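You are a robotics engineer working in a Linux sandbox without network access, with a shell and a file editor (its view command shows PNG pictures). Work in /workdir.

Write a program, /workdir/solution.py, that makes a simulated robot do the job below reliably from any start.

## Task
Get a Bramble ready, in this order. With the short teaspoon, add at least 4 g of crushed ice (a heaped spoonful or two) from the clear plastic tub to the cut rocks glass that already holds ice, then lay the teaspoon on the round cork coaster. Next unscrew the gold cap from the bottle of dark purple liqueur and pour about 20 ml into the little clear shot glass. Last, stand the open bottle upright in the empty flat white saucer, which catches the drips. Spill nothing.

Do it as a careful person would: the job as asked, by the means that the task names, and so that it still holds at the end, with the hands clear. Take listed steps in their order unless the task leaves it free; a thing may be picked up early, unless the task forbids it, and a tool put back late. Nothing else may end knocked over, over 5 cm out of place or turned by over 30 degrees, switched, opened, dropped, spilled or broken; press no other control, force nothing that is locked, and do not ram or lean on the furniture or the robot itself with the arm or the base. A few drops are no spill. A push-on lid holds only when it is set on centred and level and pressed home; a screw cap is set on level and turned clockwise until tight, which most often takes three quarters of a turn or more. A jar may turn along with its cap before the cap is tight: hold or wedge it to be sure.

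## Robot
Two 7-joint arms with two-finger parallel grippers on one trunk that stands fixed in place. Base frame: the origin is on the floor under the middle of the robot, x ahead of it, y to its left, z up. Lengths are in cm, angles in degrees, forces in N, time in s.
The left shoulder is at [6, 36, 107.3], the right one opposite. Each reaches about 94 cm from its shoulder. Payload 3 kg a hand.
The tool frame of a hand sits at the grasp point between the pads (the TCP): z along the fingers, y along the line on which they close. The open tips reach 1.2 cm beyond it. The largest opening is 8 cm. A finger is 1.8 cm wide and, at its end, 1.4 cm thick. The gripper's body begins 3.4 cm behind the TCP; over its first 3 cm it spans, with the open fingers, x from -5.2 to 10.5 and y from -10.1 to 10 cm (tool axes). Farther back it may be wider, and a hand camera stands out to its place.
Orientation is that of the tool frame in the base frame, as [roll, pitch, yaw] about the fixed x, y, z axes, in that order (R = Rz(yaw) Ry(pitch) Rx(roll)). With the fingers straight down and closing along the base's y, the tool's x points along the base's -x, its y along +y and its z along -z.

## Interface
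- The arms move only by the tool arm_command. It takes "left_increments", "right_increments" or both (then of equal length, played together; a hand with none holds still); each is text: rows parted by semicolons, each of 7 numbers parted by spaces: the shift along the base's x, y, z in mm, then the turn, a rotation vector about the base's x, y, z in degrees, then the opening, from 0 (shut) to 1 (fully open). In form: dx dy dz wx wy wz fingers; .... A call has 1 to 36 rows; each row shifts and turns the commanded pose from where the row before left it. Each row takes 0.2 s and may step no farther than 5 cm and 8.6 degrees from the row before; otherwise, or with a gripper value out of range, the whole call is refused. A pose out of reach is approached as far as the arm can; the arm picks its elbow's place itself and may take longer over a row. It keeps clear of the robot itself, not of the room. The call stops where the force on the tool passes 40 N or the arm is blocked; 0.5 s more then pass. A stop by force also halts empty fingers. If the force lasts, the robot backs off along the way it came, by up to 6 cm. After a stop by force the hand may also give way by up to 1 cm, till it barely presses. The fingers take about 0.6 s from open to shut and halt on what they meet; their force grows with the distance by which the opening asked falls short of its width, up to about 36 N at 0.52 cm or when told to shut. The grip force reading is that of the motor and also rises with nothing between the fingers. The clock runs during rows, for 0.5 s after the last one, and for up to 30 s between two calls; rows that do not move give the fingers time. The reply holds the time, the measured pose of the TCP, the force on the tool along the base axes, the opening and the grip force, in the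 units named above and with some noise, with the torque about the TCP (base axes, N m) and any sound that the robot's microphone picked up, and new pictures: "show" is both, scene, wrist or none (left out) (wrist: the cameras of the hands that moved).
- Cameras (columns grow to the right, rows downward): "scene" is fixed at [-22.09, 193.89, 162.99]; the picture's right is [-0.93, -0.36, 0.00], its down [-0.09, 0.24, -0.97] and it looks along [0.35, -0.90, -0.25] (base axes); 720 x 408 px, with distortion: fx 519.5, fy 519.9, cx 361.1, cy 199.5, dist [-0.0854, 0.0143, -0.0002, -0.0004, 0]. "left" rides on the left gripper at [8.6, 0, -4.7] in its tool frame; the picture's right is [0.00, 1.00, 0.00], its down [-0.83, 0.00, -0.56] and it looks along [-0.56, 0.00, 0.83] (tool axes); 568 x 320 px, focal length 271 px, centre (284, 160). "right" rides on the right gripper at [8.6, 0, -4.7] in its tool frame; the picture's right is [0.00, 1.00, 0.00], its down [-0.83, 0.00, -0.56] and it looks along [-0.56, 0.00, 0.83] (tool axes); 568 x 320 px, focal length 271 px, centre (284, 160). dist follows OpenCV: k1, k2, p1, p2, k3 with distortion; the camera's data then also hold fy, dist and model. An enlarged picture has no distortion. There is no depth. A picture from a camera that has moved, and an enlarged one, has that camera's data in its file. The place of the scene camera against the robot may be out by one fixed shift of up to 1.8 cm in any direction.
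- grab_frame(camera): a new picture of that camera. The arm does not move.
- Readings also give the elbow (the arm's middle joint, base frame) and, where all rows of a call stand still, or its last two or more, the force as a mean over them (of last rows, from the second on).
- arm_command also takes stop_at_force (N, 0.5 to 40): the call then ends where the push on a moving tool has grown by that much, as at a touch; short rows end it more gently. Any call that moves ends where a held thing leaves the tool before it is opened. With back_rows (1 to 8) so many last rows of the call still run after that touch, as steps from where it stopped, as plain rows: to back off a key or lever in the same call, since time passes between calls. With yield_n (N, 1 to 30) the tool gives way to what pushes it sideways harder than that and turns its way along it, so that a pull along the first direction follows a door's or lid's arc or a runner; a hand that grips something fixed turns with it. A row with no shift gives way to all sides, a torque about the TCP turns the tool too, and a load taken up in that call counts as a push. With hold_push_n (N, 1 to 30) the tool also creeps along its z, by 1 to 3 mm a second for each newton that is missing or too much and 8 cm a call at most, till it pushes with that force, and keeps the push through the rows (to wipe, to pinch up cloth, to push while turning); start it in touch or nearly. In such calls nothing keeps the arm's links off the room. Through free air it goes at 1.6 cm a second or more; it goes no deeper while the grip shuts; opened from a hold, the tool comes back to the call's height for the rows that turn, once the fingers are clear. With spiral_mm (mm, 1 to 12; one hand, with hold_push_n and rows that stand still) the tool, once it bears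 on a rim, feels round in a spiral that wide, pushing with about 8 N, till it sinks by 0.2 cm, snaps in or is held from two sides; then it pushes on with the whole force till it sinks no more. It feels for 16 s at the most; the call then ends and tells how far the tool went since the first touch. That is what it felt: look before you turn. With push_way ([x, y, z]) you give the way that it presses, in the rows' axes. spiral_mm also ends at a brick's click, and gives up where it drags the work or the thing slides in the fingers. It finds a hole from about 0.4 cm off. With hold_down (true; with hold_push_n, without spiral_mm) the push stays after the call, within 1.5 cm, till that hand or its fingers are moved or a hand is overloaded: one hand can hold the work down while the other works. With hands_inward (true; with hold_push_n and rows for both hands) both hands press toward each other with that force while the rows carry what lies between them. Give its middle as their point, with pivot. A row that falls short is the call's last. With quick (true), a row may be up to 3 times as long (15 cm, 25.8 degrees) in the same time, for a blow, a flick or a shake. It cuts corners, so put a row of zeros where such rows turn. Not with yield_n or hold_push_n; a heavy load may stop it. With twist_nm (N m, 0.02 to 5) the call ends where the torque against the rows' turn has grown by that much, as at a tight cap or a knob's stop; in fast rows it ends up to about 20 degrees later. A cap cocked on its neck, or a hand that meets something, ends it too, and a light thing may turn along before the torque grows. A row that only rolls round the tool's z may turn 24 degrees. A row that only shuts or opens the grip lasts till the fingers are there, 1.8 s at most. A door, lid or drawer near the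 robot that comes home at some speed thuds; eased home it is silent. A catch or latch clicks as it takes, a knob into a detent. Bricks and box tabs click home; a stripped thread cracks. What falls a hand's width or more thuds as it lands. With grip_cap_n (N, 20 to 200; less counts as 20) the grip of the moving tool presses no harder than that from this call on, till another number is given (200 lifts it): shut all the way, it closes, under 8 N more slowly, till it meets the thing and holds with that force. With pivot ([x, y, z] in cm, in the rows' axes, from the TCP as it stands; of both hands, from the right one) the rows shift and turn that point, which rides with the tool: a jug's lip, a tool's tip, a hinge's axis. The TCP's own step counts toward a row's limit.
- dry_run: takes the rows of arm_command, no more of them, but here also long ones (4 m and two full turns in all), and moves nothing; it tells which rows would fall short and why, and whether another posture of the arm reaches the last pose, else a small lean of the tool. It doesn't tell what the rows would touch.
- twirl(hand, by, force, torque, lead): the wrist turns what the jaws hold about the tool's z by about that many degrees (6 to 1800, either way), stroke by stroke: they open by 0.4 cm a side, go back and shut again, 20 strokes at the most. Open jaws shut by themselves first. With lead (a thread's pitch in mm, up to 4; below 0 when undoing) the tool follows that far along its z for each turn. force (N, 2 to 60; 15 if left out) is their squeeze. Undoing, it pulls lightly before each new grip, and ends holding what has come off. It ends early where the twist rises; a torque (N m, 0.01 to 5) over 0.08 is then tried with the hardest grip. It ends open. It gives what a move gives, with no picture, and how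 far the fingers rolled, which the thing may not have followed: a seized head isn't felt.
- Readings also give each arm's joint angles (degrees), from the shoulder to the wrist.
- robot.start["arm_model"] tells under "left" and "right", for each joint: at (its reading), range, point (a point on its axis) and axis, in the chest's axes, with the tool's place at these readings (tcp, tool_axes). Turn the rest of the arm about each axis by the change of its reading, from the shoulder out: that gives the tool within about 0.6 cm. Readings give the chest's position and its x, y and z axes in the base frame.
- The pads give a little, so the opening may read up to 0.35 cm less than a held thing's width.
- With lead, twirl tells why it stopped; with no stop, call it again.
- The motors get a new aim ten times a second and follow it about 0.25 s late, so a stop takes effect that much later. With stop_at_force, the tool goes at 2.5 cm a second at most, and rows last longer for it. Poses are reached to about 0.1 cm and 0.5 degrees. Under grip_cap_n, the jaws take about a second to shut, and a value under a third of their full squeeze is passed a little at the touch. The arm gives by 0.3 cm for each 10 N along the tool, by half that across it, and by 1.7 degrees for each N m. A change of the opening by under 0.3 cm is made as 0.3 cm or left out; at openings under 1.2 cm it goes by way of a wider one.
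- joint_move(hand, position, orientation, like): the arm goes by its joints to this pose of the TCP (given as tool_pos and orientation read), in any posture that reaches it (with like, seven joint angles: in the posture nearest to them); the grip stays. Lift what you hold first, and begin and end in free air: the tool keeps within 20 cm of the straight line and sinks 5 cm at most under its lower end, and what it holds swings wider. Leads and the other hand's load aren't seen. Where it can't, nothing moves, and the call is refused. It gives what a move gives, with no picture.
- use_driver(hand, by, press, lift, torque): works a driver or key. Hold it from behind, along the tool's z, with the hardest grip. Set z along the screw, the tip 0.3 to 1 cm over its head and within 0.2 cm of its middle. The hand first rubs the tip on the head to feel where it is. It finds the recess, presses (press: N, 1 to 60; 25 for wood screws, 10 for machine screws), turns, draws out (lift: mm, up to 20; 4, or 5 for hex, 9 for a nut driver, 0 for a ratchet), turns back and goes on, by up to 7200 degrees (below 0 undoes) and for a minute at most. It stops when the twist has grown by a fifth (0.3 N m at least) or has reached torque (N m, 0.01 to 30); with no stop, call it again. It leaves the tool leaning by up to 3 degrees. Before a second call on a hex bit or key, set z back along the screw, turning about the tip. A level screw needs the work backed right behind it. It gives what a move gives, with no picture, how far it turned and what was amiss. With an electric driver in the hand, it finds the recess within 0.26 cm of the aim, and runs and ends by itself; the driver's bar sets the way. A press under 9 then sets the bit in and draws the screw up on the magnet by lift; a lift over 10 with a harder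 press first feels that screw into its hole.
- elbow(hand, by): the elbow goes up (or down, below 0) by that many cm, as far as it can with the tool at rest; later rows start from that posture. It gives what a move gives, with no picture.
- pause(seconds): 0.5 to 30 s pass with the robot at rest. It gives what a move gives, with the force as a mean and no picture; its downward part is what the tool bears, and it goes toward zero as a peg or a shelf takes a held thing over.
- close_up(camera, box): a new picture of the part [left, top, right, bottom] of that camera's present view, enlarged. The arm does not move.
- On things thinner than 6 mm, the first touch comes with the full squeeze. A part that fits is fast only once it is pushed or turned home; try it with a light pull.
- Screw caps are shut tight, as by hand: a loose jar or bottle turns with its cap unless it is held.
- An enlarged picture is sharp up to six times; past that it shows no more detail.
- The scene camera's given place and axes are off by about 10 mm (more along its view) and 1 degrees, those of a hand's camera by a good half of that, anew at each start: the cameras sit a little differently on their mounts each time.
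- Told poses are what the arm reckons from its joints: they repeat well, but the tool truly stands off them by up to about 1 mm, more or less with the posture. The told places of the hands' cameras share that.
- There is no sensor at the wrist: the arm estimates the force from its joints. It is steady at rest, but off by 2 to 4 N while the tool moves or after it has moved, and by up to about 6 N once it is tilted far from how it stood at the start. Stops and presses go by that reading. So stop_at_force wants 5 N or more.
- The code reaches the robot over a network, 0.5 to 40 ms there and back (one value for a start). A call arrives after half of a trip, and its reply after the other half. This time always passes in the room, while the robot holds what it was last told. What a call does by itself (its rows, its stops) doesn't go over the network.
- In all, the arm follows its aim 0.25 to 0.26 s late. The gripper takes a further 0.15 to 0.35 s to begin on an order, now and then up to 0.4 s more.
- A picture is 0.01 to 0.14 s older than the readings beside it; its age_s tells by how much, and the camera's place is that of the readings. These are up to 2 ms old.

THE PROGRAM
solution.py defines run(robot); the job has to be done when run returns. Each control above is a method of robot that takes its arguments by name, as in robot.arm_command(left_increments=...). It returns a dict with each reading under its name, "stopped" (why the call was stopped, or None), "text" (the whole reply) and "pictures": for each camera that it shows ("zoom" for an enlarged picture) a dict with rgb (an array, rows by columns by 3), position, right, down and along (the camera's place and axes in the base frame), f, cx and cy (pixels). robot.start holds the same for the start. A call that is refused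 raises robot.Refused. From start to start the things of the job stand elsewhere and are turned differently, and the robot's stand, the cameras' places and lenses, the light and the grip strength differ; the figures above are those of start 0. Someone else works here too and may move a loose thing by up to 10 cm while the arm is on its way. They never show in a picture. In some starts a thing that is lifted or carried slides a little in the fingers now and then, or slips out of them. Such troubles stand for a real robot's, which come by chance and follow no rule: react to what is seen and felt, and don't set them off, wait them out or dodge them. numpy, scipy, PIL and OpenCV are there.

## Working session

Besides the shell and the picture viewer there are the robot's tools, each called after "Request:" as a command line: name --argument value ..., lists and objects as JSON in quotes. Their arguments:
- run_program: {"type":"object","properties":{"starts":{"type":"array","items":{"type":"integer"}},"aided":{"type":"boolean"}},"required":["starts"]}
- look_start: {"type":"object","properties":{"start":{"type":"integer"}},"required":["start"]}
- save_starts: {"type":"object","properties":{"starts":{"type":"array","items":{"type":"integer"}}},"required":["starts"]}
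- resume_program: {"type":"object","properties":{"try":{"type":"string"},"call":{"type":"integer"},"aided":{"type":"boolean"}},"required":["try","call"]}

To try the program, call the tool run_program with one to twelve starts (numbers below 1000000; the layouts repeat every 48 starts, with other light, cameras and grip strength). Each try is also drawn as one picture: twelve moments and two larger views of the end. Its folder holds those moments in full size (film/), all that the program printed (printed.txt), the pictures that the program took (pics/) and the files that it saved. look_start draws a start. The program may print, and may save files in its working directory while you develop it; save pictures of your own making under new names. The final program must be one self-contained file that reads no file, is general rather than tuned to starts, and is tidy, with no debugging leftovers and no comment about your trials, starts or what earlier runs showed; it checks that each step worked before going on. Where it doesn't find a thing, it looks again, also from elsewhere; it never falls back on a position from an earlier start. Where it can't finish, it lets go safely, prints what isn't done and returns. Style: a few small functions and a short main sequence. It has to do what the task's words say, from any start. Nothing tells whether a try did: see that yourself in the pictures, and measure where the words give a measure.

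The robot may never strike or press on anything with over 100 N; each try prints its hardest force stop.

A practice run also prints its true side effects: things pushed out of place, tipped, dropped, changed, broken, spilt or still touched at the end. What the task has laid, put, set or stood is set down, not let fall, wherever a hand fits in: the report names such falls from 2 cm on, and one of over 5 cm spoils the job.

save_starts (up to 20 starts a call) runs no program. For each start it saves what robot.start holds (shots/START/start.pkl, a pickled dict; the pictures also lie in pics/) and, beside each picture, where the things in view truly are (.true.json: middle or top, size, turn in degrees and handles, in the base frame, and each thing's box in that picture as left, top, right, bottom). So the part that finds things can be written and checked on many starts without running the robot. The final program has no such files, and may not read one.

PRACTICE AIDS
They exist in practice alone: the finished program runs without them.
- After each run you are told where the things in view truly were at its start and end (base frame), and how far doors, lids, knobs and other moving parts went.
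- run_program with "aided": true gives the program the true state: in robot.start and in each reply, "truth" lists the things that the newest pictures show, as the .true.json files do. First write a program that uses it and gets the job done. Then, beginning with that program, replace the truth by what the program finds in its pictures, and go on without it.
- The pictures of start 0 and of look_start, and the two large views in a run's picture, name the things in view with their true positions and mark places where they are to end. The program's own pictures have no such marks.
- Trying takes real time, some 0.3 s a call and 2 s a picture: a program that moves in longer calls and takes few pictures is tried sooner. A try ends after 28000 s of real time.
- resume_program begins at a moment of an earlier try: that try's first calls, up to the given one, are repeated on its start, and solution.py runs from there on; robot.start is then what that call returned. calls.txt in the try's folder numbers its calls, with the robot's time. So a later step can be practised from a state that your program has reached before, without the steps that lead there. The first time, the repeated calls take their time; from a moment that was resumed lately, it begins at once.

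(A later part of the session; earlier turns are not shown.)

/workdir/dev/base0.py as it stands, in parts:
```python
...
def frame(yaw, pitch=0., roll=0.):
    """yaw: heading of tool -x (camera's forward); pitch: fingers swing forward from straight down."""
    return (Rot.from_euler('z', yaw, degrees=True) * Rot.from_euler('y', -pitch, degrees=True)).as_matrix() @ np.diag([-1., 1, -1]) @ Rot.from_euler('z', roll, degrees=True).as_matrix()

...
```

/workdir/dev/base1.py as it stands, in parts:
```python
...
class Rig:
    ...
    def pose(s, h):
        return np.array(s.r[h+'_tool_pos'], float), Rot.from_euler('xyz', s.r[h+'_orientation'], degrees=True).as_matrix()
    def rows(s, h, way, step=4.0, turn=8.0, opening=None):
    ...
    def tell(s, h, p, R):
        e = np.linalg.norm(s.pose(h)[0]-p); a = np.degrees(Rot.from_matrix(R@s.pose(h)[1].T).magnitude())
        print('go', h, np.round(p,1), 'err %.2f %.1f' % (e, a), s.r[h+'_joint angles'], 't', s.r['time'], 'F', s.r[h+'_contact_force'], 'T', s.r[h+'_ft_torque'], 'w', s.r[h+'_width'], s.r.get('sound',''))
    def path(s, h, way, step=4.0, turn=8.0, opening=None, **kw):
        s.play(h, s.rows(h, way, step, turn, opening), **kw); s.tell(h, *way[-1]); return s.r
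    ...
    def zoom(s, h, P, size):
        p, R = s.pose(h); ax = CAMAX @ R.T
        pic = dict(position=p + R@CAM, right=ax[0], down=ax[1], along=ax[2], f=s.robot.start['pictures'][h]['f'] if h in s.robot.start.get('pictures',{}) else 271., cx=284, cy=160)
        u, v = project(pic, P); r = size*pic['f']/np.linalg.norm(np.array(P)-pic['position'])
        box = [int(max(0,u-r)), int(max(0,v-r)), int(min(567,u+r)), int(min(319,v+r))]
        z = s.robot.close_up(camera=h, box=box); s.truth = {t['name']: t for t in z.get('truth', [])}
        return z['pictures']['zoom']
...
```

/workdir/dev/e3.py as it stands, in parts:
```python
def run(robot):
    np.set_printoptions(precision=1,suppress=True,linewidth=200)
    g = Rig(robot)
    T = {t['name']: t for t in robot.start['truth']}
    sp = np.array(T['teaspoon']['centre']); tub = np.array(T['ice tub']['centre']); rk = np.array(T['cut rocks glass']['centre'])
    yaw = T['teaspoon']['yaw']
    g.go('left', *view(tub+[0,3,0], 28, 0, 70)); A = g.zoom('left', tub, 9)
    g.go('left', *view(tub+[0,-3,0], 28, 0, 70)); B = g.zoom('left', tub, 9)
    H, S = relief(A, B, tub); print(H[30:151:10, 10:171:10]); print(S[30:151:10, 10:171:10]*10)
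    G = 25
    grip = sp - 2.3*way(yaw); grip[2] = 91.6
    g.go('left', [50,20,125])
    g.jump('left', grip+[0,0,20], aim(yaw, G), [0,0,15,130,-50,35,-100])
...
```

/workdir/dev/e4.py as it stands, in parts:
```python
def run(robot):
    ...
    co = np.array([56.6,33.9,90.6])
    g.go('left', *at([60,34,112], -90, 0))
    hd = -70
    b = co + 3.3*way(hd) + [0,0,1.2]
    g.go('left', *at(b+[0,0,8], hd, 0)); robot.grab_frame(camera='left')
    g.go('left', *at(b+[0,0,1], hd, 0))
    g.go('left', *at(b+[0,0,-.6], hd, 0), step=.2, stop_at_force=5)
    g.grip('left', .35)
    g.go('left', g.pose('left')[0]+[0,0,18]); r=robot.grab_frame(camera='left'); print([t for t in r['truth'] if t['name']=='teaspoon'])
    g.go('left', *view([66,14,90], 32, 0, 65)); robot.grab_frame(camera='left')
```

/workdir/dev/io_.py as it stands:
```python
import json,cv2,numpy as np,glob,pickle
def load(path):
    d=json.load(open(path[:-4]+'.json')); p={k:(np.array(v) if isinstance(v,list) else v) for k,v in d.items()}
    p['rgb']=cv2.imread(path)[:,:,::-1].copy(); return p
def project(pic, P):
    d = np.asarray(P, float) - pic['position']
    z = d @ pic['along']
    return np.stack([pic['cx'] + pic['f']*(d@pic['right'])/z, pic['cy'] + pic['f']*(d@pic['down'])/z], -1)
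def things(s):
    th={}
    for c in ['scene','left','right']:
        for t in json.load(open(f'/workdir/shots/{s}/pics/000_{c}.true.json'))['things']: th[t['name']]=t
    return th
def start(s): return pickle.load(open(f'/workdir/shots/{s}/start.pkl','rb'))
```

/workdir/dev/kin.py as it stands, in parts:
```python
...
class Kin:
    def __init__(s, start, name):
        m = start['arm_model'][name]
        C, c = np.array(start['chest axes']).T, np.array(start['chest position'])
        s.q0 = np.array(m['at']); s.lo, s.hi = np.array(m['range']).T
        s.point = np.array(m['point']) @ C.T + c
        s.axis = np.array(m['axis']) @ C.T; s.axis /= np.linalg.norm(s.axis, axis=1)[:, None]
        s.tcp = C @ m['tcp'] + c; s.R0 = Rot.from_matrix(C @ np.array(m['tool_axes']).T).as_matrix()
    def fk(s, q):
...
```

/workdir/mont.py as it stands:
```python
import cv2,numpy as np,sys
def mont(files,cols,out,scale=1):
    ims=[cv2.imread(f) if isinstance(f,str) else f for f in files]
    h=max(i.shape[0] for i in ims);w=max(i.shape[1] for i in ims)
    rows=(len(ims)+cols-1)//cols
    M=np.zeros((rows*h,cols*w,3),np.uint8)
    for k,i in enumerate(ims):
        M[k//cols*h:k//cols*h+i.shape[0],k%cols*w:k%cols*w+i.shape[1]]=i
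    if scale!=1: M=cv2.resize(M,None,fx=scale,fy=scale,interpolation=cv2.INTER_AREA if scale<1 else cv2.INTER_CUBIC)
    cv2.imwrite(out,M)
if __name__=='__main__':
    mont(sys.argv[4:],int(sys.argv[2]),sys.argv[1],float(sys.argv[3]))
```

View /workdir/v/m1.png

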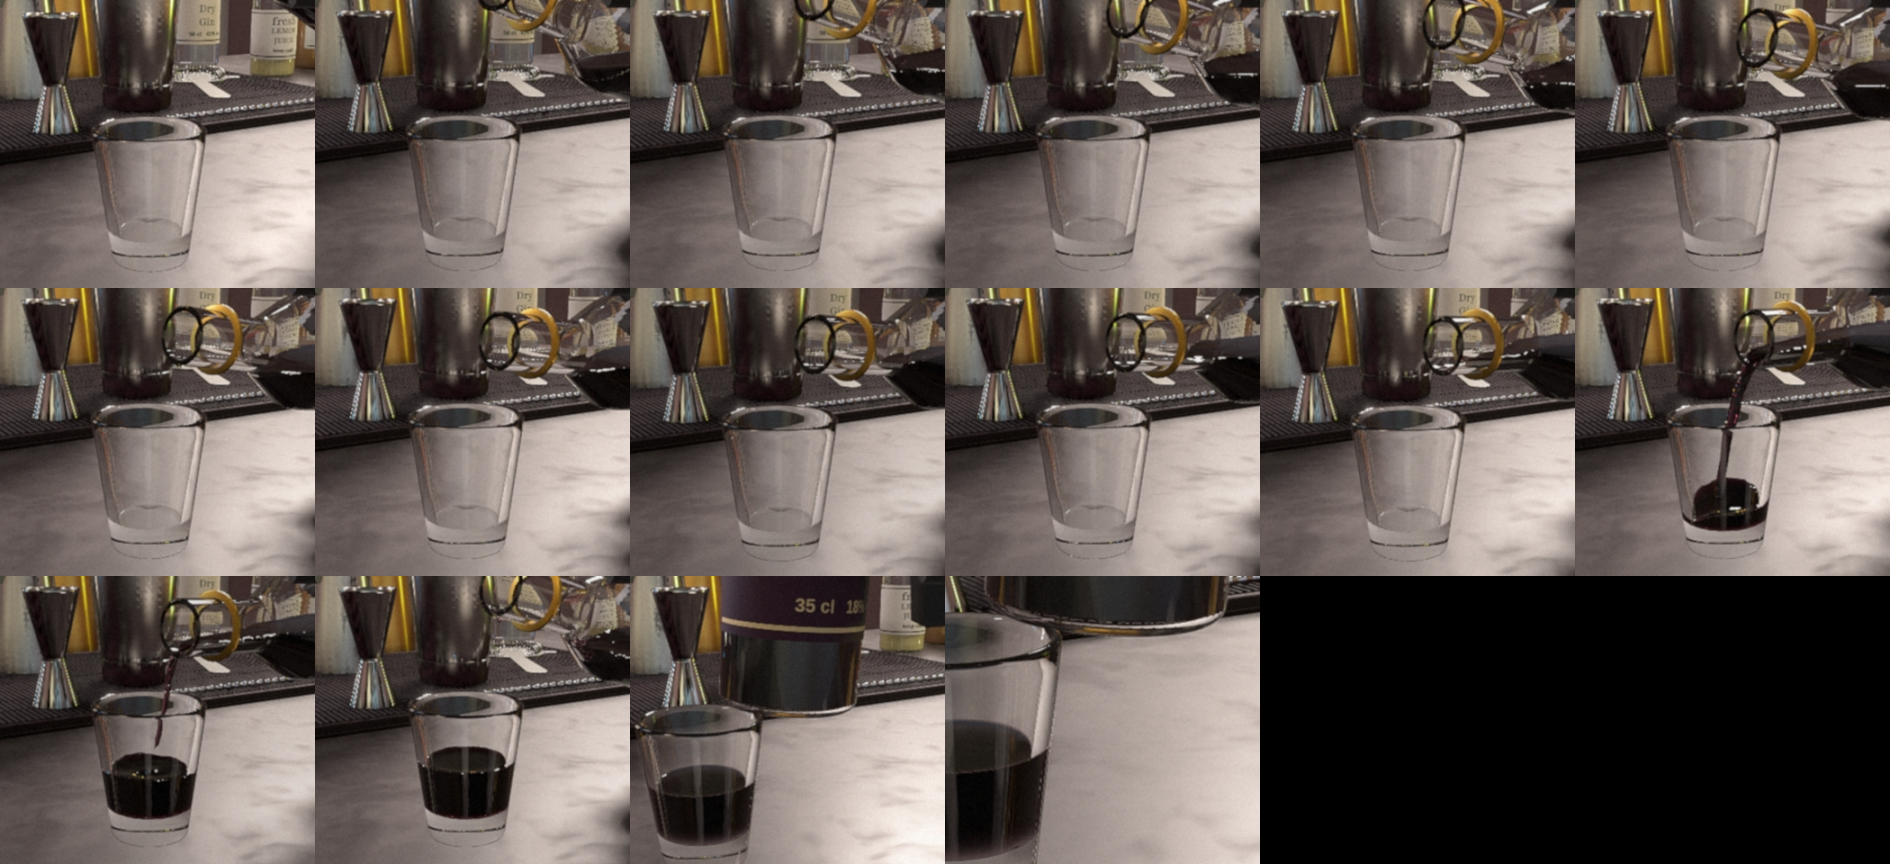

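```bash
cd /workdir; python3 - <<'E'
import sys,glob,cv2; sys.path.insert(0,'dev')
from io_ import *
from mont import mont
fs=sorted(glob.glob('runs/011_start0/pics/*zoom.png'))
ims=[]
for f,c in [(fs[-7],[61.2,-12.6,90]),(fs[-3],[61.2,-12.6,90]),('runs/004_start0/pics/030_zoom.png',[61.2,-12.6,90]),('runs/004_start0/pics/033_zoom.png',[61.2,-12.6,90])]:
    p=load(f); c=np.array(c,float)
    d=c-p['position']; d[2]=0; d/=np.linalg.norm(d); n=np.array([d[1],-d[0],0])
    S,Z=np.meshgrid(np.arange(-3.5,3.5,.015),np.arange(8.5,-2,-.015))
    uv=project(p,c+S[...,None]*n+Z[...,None]*[0,0,1]).astype(np.float32)
    im=cv2.remap(p['rgb'][:,:,::-1],uv[...,0],uv[...,1],cv2.INTER_CUBIC).copy()
    for z in range(-1,9):
        y=int((8.5-z)/.015); cv2.line(im,(0,y),(25,y),(0,255,255)); cv2.putText(im,str(z),(28,y+4),0,.4,(0,255,255))
    for s in range(-3,4):
        x=int((s+3.5)/.015); cv2.line(im,(x,680),(x,700),(0,255,255))
    ims.append(im); print(p['position'], np.degrees(np.arctan2(p['position'][2]-93,np.linalg.norm((c-p['position'])[:2]))))
mont(ims,4,'v/m1.png')
E
```

```text
[ 38.95   0.22 101.39] 18.093517721486336
[ 38.94   0.22 101.39] 18.087811887558132
[ 38.3  -29.12 107.8 ] 27.66072155284686
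[ 42.   -19.52 107.39] 35.18696866870153
```

View /workdir/v/m1.png

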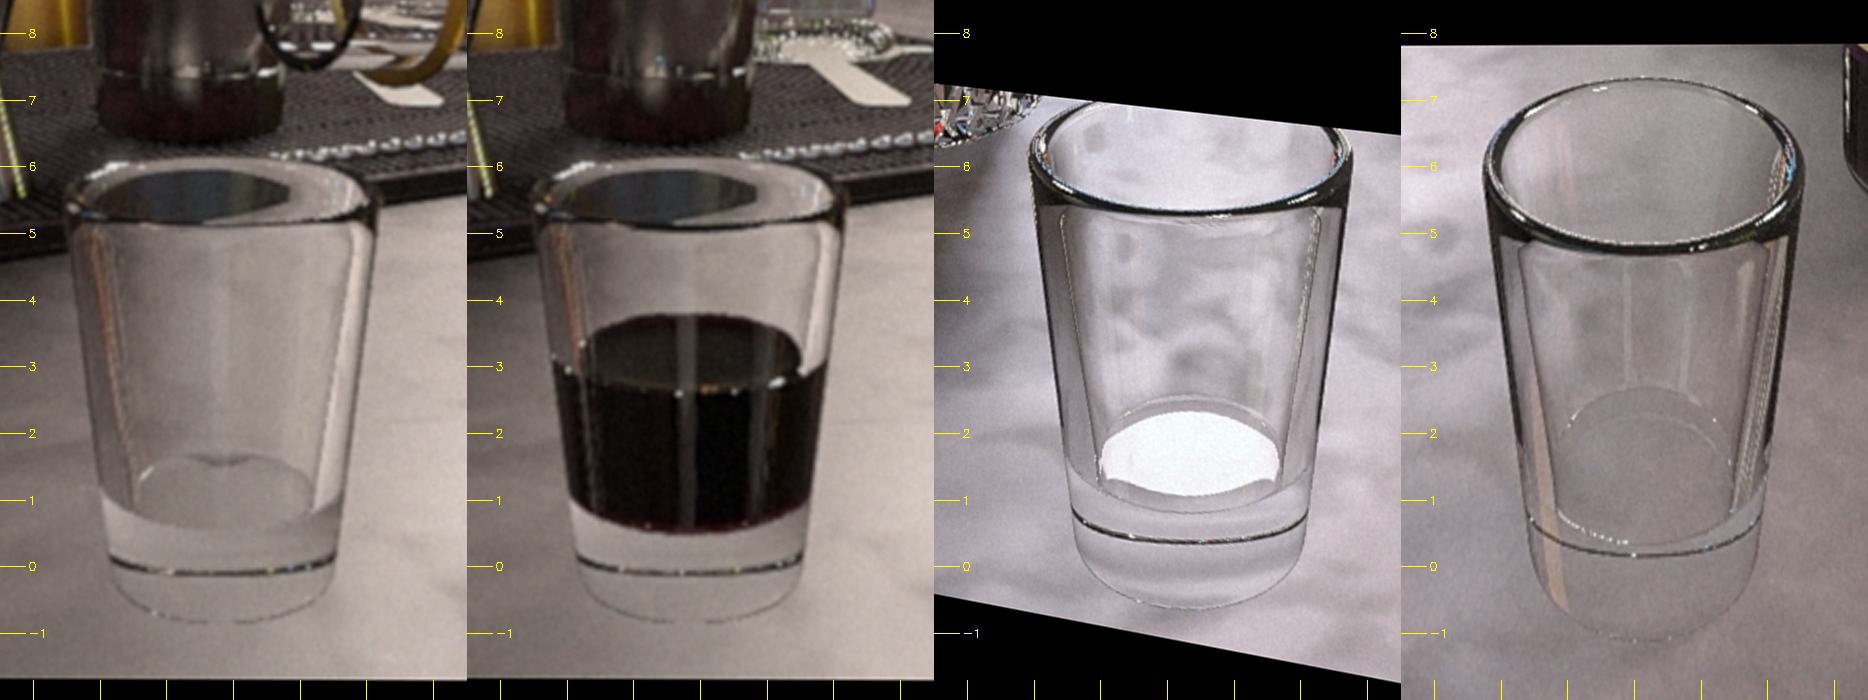

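```bash
cd /workdir; cat > dev/p1_motion.py <<'E'
"""Get a Bramble ready: spoon ice into the rocks glass, then pour a shot of liqueur.

Lengths are in cm and angles in degrees, in the base frame. A pose is (position, tool axes),
a path is a list of poses, and a thing's place on the counter is (x, y, yaw).
"""
from itertools import product

import cv2
import numpy as np
from scipy.optimize import least_squares
from scipy.spatial.transform import Rotation

COUNTER = 90.0
UP = np.array([0.0, 0.0, 1.0])

# Half length, half width, corner radius and height of each thing.
SHAPES = {
    "tub": (8.9, 6.3, 2.3, 8.6),
    "rocks glass": (4.1, 4.1, 4.1, 9.6),
    "teaspoon": (7.0, 1.45, 1.45, 1.4),
    "coaster": (5.0, 5.0, 5.0, 0.6),
    "bottle": (3.0, 3.0, 3.0, 22.6),
    "shot glass": (2.5, 2.5, 2.5, 6.0),
    "saucer": (6.8, 6.8, 6.8, 1.8),
    "cap": (1.55, 1.55, 1.55, 2.0),
}

# The hand camera's place and its right, down and along axes, in the tool frame.
CAMERA_PLACE = np.array([8.6, 0.0, -4.7])
CAMERA_AXES = np.array([[0.0, 1.0, 0.0], [-0.827, 0.0, -0.562], [-0.562, 0.0, 0.827]])

# Balls (x, y, z, radius) in the tool frame that cover the gripper's body, camera and wrist.
HAND_BALLS = np.array(
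    [(x, y, z, 1.0) for y in np.linspace(-9.1, 9.1, 8)
     for x, z in ((2.1, -4.4), (-1.6, -4.4), (-4.3, -5.3), (2.1, -8.5), (-4.2, -8.5))]
    + [(8.7, 0, -5.3, 2.1), (5, 0, -7.5, 1.2), (5, 5, -13, 2.8)]
    + [(0, 0, z, 5.3) for z in (-13, -17, -21, -25)])
NO_BALLS = np.zeros((0, 4))

# Elbow-up postures from which the inverse kinematics sets out, one for each way of the wrist.
POSTURES = np.array([(0, 10, 0, 100, j5, 70, j7) for j5 in (-100, 0, 100) for j7 in (-150, -45, 60)], float)


class Setback(Exception):
    """A step did not go as it should."""


# ---------------------------------------------------------------- geometry

def spin(axis, angle):
    return Rotation.from_rotvec(np.multiply.outer(angle, np.asarray(axis, float)), degrees=True).as_matrix()


def toward(heading):
    return np.array([np.cos(np.radians(heading)), np.sin(np.radians(heading)), 0.0])


def bearing(vector):
    return np.degrees(np.arctan2(vector[1], vector[0]))


def swing(a, b):
    """The smaller angle between two headings."""
    return abs((a - b + 180) % 360 - 180)


def over(place, height=0.0):
    return np.array([place[0], place[1], COUNTER + height])


def apart(a, b):
    return np.hypot(a[0] - b[0], a[1] - b[1])


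def raised(pose, by):
    return pose[0] + by * UP, pose[1]


def tool_axes(heading, lean):
    """The camera's side faces the heading; the fingers swing that way from straight down by lean."""
    return spin(UP, heading) @ spin((0, 1, 0), -lean) @ np.diag([1.0, -1.0, -1.0])


def view_pose(point, distance, heading, down):
    """The camera looks along the heading and down at the point, which shows clear of the fingers."""
    axes = tool_axes(heading + 180, down - 63)
    sight = np.cos(np.radians(down)) * toward(heading) - np.sin(np.radians(down)) * UP
    return point - distance * sight - axes @ CAMERA_PLACE, axes


def gaps(balls, blocks):
    """The distance from each ball to the nearest block. The tub counts by its sloping wall only."""
    least = np.full(balls.shape[:-1], 99.0)
    for name, (x, y, yaw), (length, width, corner, height) in blocks:
        local = np.abs((balls[..., :2] - (x, y)) @ spin(UP, yaw)[:2, :2]) - (length - corner, width - corner)
        side = np.linalg.norm(np.maximum(local, 0), axis=-1) + np.minimum(local.max(-1), 0) - corner
        top = balls[..., 2] - COUNTER - height
        if name == "tub":
            side = np.maximum(side, -side - 0.8 + 0.1 * np.minimum(top, 0))
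        gap = np.hypot(np.maximum(side, 0), np.maximum(top, 0)) + np.minimum(np.maximum(side, top), 0)
        least = np.minimum(least, gap - balls[..., 3])
    return least


# ---------------------------------------------------------------- the arms

class Linkage:
    """Kinematics of one arm, for many postures at once."""

    def __init__(self, start, name):
        model, chest = start["arm_model"][name], np.array(start["chest axes"])
        self.zero = np.array(model["at"])
        self.low, self.high = np.array(model["range"]).T
        self.points = np.array(model["point"]) @ chest + start["chest position"]
        self.axes = np.array(model["axis"]) @ chest
        self.tcp = np.array(model["tcp"]) @ chest + start["chest position"]
        self.tool = Rotation.from_matrix((np.array(model["tool_axes"]) @ chest).T).as_matrix()

    def forward(self, q):
        """The tool's position and axes, the joints' points, and the Jacobian (30 cm weigh as a radian)."""
        turn, shift, points, axes = np.tile(np.eye(3), (len(q), 1, 1)), np.zeros((len(q), 3)), [], []
        for j in range(7):
            points.append(turn @ self.points[j] + shift)
            axes.append(turn @ self.axes[j])
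            turn = turn @ spin(self.axes[j], q[:, j] - self.zero[j])
            shift = points[j] - turn @ self.points[j]
        tcp, points, axes = turn @ self.tcp + shift, np.stack(points, 1), np.stack(axes, 1)
        jacobian = np.concatenate([np.cross(axes, tcp[:, None] - points) / 30, axes], 2).transpose(0, 2, 1)
        return tcp, turn @ self.tool, points, jacobian

    def solve(self, q, position, axes, rounds, centring=0.0):
        """The postures near q that reach the poses, and whether they do."""
        for left in range(rounds, -1, -1):
            tcp, tool, _, jacobian = self.forward(q)
            twist = Rotation.from_matrix(axes @ tool.transpose(0, 2, 1)).as_rotvec()
            error = np.concatenate([(position - tcp) / 30, twist], 1)[..., None]
            if left == 0:
                return q, np.linalg.norm(error[..., 0], axis=1) < 0.01
            drift = -centring * (left > 3) * ((2 * q - self.low - self.high) / (self.high - self.low))[..., None] ** 3
            back = jacobian.transpose(0, 2, 1)
            step = (drift + back @ np.linalg.solve(jacobian @ back + 0.002 * np.eye(6), error - jacobian @ drift))[..., 0]
            step /= np.maximum(1, np.abs(step).max(1, keepdims=True) / 0.4)
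            q = np.clip(q + np.degrees(step), self.low, self.high)


class Arm:
    """One arm with its gripper and camera."""

    def __init__(self, bar, name):
        self.bar, self.name = bar, name
        self.linkage = Linkage(bar.robot.start, name)
        self.shoulder = self.linkage.points[0]
        self.opening = 1.0
        self.load = NO_BALLS
        self.camera_error = np.zeros(6)

    def read(self, what):
        return np.array(self.bar.reading[f"{self.name}_{what}"], float)

    @property
    def other(self):
        return next(arm for arm in self.bar.arms if arm is not self)

    @property
    def pose(self):
        return self.read("tool_pos"), Rotation.from_euler("xyz", self.read("orientation"), degrees=True).as_matrix()

    def balls(self, q):
        """Balls that cover the forearm, the hand, the fingers and the load, in that order."""
        tcp, tool, points, jacobian = self.linkage.forward(q)
        wrist, elbow = points[:, 5], points[:, 3]
        forearm = np.stack([wrist + 8 * jacobian[:, 3:, 5]] + [wrist + t * (elbow - wrist) for t in np.linspace(0, 1, 5)], 1)
        half = self.read("width") / 2
        fingers = [(0, side * (half + r - 0.3), z, r) for side in (-1, 1) for z, r in ((0.2, 1.0), (-2.0, 1.4))]
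        riding = np.concatenate([HAND_BALLS, fingers, self.load])
        centres = np.concatenate([forearm, tcp[:, None] + riding[:, :3] @ tool.transpose(0, 2, 1)], 1)
        radii = np.concatenate([(5, 6, 7.5, 7.5, 7, 7), riding[:, 3]])
        return np.concatenate([centres, np.broadcast_to(radii[:, None], (len(q), len(radii), 1))], 2)

    def strain(self, q, blocks, others):
        """How near postures come to a collision, a joint's limit or a singularity; inf if too near."""
        balls = self.balls(q)
        body = balls[:, :6 + len(HAND_BALLS)]
        room = np.minimum(gaps(balls, blocks).min(1), (body[..., 2] - body[..., 3]).min(1) - COUNTER)
        squares = (balls[..., :3] ** 2).sum(-1)[..., None] + (others[:, :3] ** 2).sum(-1) - 2 * balls[..., :3] @ others[:, :3].T
        elbowroom = (np.sqrt(np.abs(squares)) - balls[..., 3:] - others[:, 3]).min((1, 2))
        play = np.minimum(q - self.linkage.low, self.linkage.high - q).min(1)
        jacobian = self.linkage.forward(q)[3]
        agility = np.sqrt(np.abs(np.linalg.eigvalsh(jacobian @ jacobian.transpose(0, 2, 1))[:, 0]))
        ease = np.stack([room / 2.5, elbowroom / 8, play / 30, agility / 0.3])
        return np.where(ease.min(0) > 0.12, (np.maximum(1 - ease, 0) ** 2).sum(0), np.inf)

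    def plan(self, paths, dislike=0.0, skip=(), jump=True, others=NO_BALLS):
        """Choose the easiest clear path: its index and the postures along it, or None.

        With jump the arm goes to the path's first pose by its joints, else in a straight line.
        """
        here, blocks = self.read("joint angles"), self.bar.blocks(skip)
        others = np.concatenate([others, self.other.balls(self.other.read("joint angles")[None])[0]])
        paths = paths if jump else [[self.pose] + path for path in paths]
        positions, axes = (np.array([[pose[part] for pose in path] for path in paths]) for part in (0, 1))
        seeds = np.vstack([here, POSTURES]) if jump else here[None]
        index = np.repeat(np.arange(len(paths)), len(seeds))
        q = np.tile(seeds, (len(paths), 1))
        cost = np.broadcast_to(dislike, len(paths))[index].astype(float)
        if jump:
            q, reached = self.linkage.solve(q, positions[index, 0], axes[index, 0], 22, centring=0.3)
            index, q, cost = index[reached], q[reached], cost[reached]
            for share in np.linspace(1, 0.125, 8) if len(q) else ():
                cost = cost + (0.5 if share == 1 else 0.05) * self.strain(here + share * (q - here), blocks, others)
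            cost = cost + np.abs(q - here).sum(1) / 1500
        trail = q[:, None]
        for k in range(1, positions.shape[1]):
            shift = positions[:, k] - positions[:, k - 1]
            twist = Rotation.from_matrix(axes[:, k] @ axes[:, k - 1].transpose(0, 2, 1)).as_rotvec()
            steps = int(max(np.linalg.norm(shift, axis=1).max() / 4, np.linalg.norm(twist, axis=1).max() / 0.3)) + 1
            for share in np.arange(1, steps + 1) / steps:
                clear = np.isfinite(cost)
                index, q, cost, trail = index[clear], q[clear], cost[clear], trail[clear]
                if not len(q):
                    return None
                turned = Rotation.from_rotvec(share * twist[index]).as_matrix() @ axes[index, k - 1]
                q, reached = self.linkage.solve(q, positions[index, k - 1] + share * shift[index], turned, 4)
                cost = cost + np.where(reached, self.strain(q, blocks, others), np.inf) * 2 / steps / positions.shape[1]
            trail = np.concatenate([trail, q[:, None]], 1)
        if not np.isfinite(cost).any():
            return None
        best = np.argmin(cost)
        self.last_cost = cost[best]
        return index[best], trail[best]
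E
cat > t3.py <<'E'
import sys,time; sys.path.insert(0,'dev')
from p1_motion import *
from io_ import things,start
NAMES={'teaspoon':'teaspoon','ice tub':'tub','cut rocks glass':'rocks glass','spare coaster':'coaster','blackberry liqueur bottle':'bottle','shot glass':'shot glass','lemon slice dish':'saucer'}
for s in range(32):
    T=things(s); pl={v:(*T[k]['centre'][:2],T[k]['yaw']) for k,v in NAMES.items()}
    blocks=[(n,p,SHAPES[n]) for n,p in pl.items() if n!='teaspoon']
    sp=pl['teaspoon']
    def room(s_,flip,lean):
        R=tool_axes(sp[2]+flip,lean); p=over(sp,1.6)+s_*toward(sp[2])
        B=np.c_[p+HAND_BALLS[:,:3]@R.T,HAND_BALLS[:,3]]
        return min(gaps(B,blocks).min(),(B[:,2]-B[:,3]).min()-90)
    std=[room(x,0,25) for x in(-3,-2.3,-1.3)]
    alt=max((room(x,f,l),x,f,l) for x in(-5.5,-4,-2.3,0,1.2) for f in(0,180) for l in(-10,0,15,30,40))
    bowl=max((room(4.65,f,l),f,l) for f in(0,180) for l in(-10,0,15,30,40))
    print(s,'yaw',sp[2],'std',np.round(std,1),'alt',np.round(alt,1),'bowl',np.round(bowl,1), 'rel', np.round((over(sp)-over(pl['tub']))[:2],1))
E
python3 t3.py
```

```text
0 yaw 16.0 std [3.6 3.6 3.2] alt [  4.8  -4.  180.    0. ] bowl [ 1.  0. 40.] rel [-15.6  -5.7]
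1 yaw 144.0 std [-1.5 -1.1 -1.4] alt [  4.4   1.2 180.   15. ] bowl [  4.8 180.    0. ] rel [-16.8  -6.5]
2 yaw -90.0 std [0.7 0.7 0.7] alt [  0.7   0.  180.   15. ] bowl [ 0.7  0.  15. ] rel [-17.1  -8. ]
3 yaw -89.0 std [-1.1 -1.2 -1.2] alt [ -0.9   1.2 180.   40. ] bowl [  0.6 180.   30. ] rel [-15.2  -5.6]
4 yaw -95.0 std [-1.2 -1.1 -1. ] alt [  0.2   1.2 180.   40. ] bowl [  0.6 180.    0. ] rel [-13.5  -7.1]
5 yaw 149.0 std [-1.5 -1.1 -1.3] alt [  4.4   1.2 180.   15. ] bowl [  4.8 180.    0. ] rel [-18.1   1.9]
6 yaw 117.0 std [-0.7 -0.6 -0.5] alt [  2.6   1.2 180.   30. ] bowl [  3.6 180.   15. ] rel [-17.3  -6.3]
7 yaw -140.0 std [-1.3 -1.  -0.9] alt [4.7 1.2 0.  0. ] bowl [  4.8 180.    0. ] rel [-16.8  -8.6]
8 yaw -168.0 std [-1.5 -1.4 -1.4] alt [  2.8  -2.3 180.   30. ] bowl [ 2.7  0.  15. ] rel [-18.1   7.6]
9 yaw 148.0 std [-1.5 -1.3 -1.5] alt [  3.2   1.2   0.  -10. ] bowl [4.8 0.  0. ] rel [-15.4   4.8]
10 yaw -121.0 std [-1.1 -1.5 -1.2] alt [  3.1   1.2 180.   15. ] bowl [  4.8 180.    0. ] rel [-17.7  -3.6]
11 yaw 109.0 std [2.7 2.6 2.7] alt [  3.2   1.2 180.   15. ] bowl [  4.3 180.   15. ] rel [-19.   -9.2]
12 yaw 123.0 std [-1.  -1.4 -1.4] alt [  1.9   1.2 180.   30. ] bowl [  3.7 180.   15. ] rel [-15.6   2. ]
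13 yaw -86.0 std [3.  3.1 3.5] alt [ 4.6 -5.5  0.   0. ] bowl [ 3.  0. 30.] rel [-20.7  -6. ]
14 yaw -149.0 std [-1.4 -1.2 -0.7] alt [  0.2  -4.    0.  -10. ] bowl [  0.8 180.   40. ] rel [-17.8 -12.1]
15 yaw -49.0 std [3.6 3.6 3.6] alt [ 4.8 -5.5  0.   0. ] bowl [  1.9 180.    0. ] rel [-17.4 -12.5]
16 yaw -180.0 std [-1.4 -1.  -1. ] alt [4.3 1.2 0.  0. ] bowl [4.8 0.  0. ] rel [-15.  -2.]
17 yaw 146.0 std [-1.2 -1.3 -1.4] alt [  3.3   1.2 180.   15. ] bowl [  4.4 180.   15. ] rel [-15.7  -6.7]
18 yaw -92.0 std [2.7 2.8 2.8] alt [  2.9  -2.3 180.    0. ] bowl [ 1.6  0.  40. ] rel [-19.5  -9. ]
19 yaw 92.0 std [3.6 3.6 3.6] alt [  4.6   1.2 180.    0. ] bowl [  4.7 180.    0. ] rel [-21.  -1.]
20 yaw 60.0 std [3.6 3.6 3.6] alt [ 4.8 -2.3  0.   0. ] bowl [ 1.5  0.  40. ] rel [-17.3  -8. ]
21 yaw -75.0 std [2.1 1.9 1.6] alt [ 2.9 -5.5  0.  30. ] bowl [ 0.3  0.  40. ] rel [-17.4  -4.1]
22 yaw -104.0 std [-0.4 -0.3 -0. ] alt [  1.9   0.  180.   15. ] bowl [1.7 0.  0. ] rel [-18.2  -3.5]
23 yaw -85.0 std [3.6 3.6 3.6] alt [ 4.2 -5.5  0.  15. ] bowl [  3.5 180.   15. ] rel [-20.2  -2.5]
24 yaw -116.0 std [-1.3 -1.3 -0.9] alt [  3.2   1.2   0.  -10. ] bowl [ 2.4  0.  30. ] rel [-18.4  -8.6]
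25 yaw 41.0 std [3.6 3.6 3.6] alt [  4.8  -5.5 180.    0. ] bowl [ 1.7  0.  40. ] rel [-15.6  -5.9]
26 yaw 122.0 std [-1.3 -1.4 -1.3] alt [  1.2   1.2 180.   40. ] bowl [  2.5 180.   30. ] rel [-14.9  -5.1]
27 yaw 54.0 std [3.6 3.6 3.6] alt [ 4.8 -4.   0.   0. ] bowl [ 0.7  0.  40. ] rel [-16.7  -6.2]
28 yaw -174.0 std [-0.2  0.5  1.3] alt [4.8 1.2 0.  0. ] bowl [  4.8 180.    0. ] rel [-17.6  -5.1]
29 yaw -75.0 std [3.6 3.6 3.6] alt [ 4.8 -4.   0.   0. ] bowl [ 3.2  0.  15. ] rel [-20.7   4.2]
30 yaw 23.0 std [3.6 3.6 3.4] alt [ 4.4 -5.5  0.  15. ] bowl [ 1.9  0.  40. ] rel [-16.8  -4.4]
31 yaw 67.0 std [2.5 2.5 2.6] alt [  2.7  -5.5 180.    0. ] bowl [ 1.8  0.  40. ] rel [-18.8  -3.5]
```

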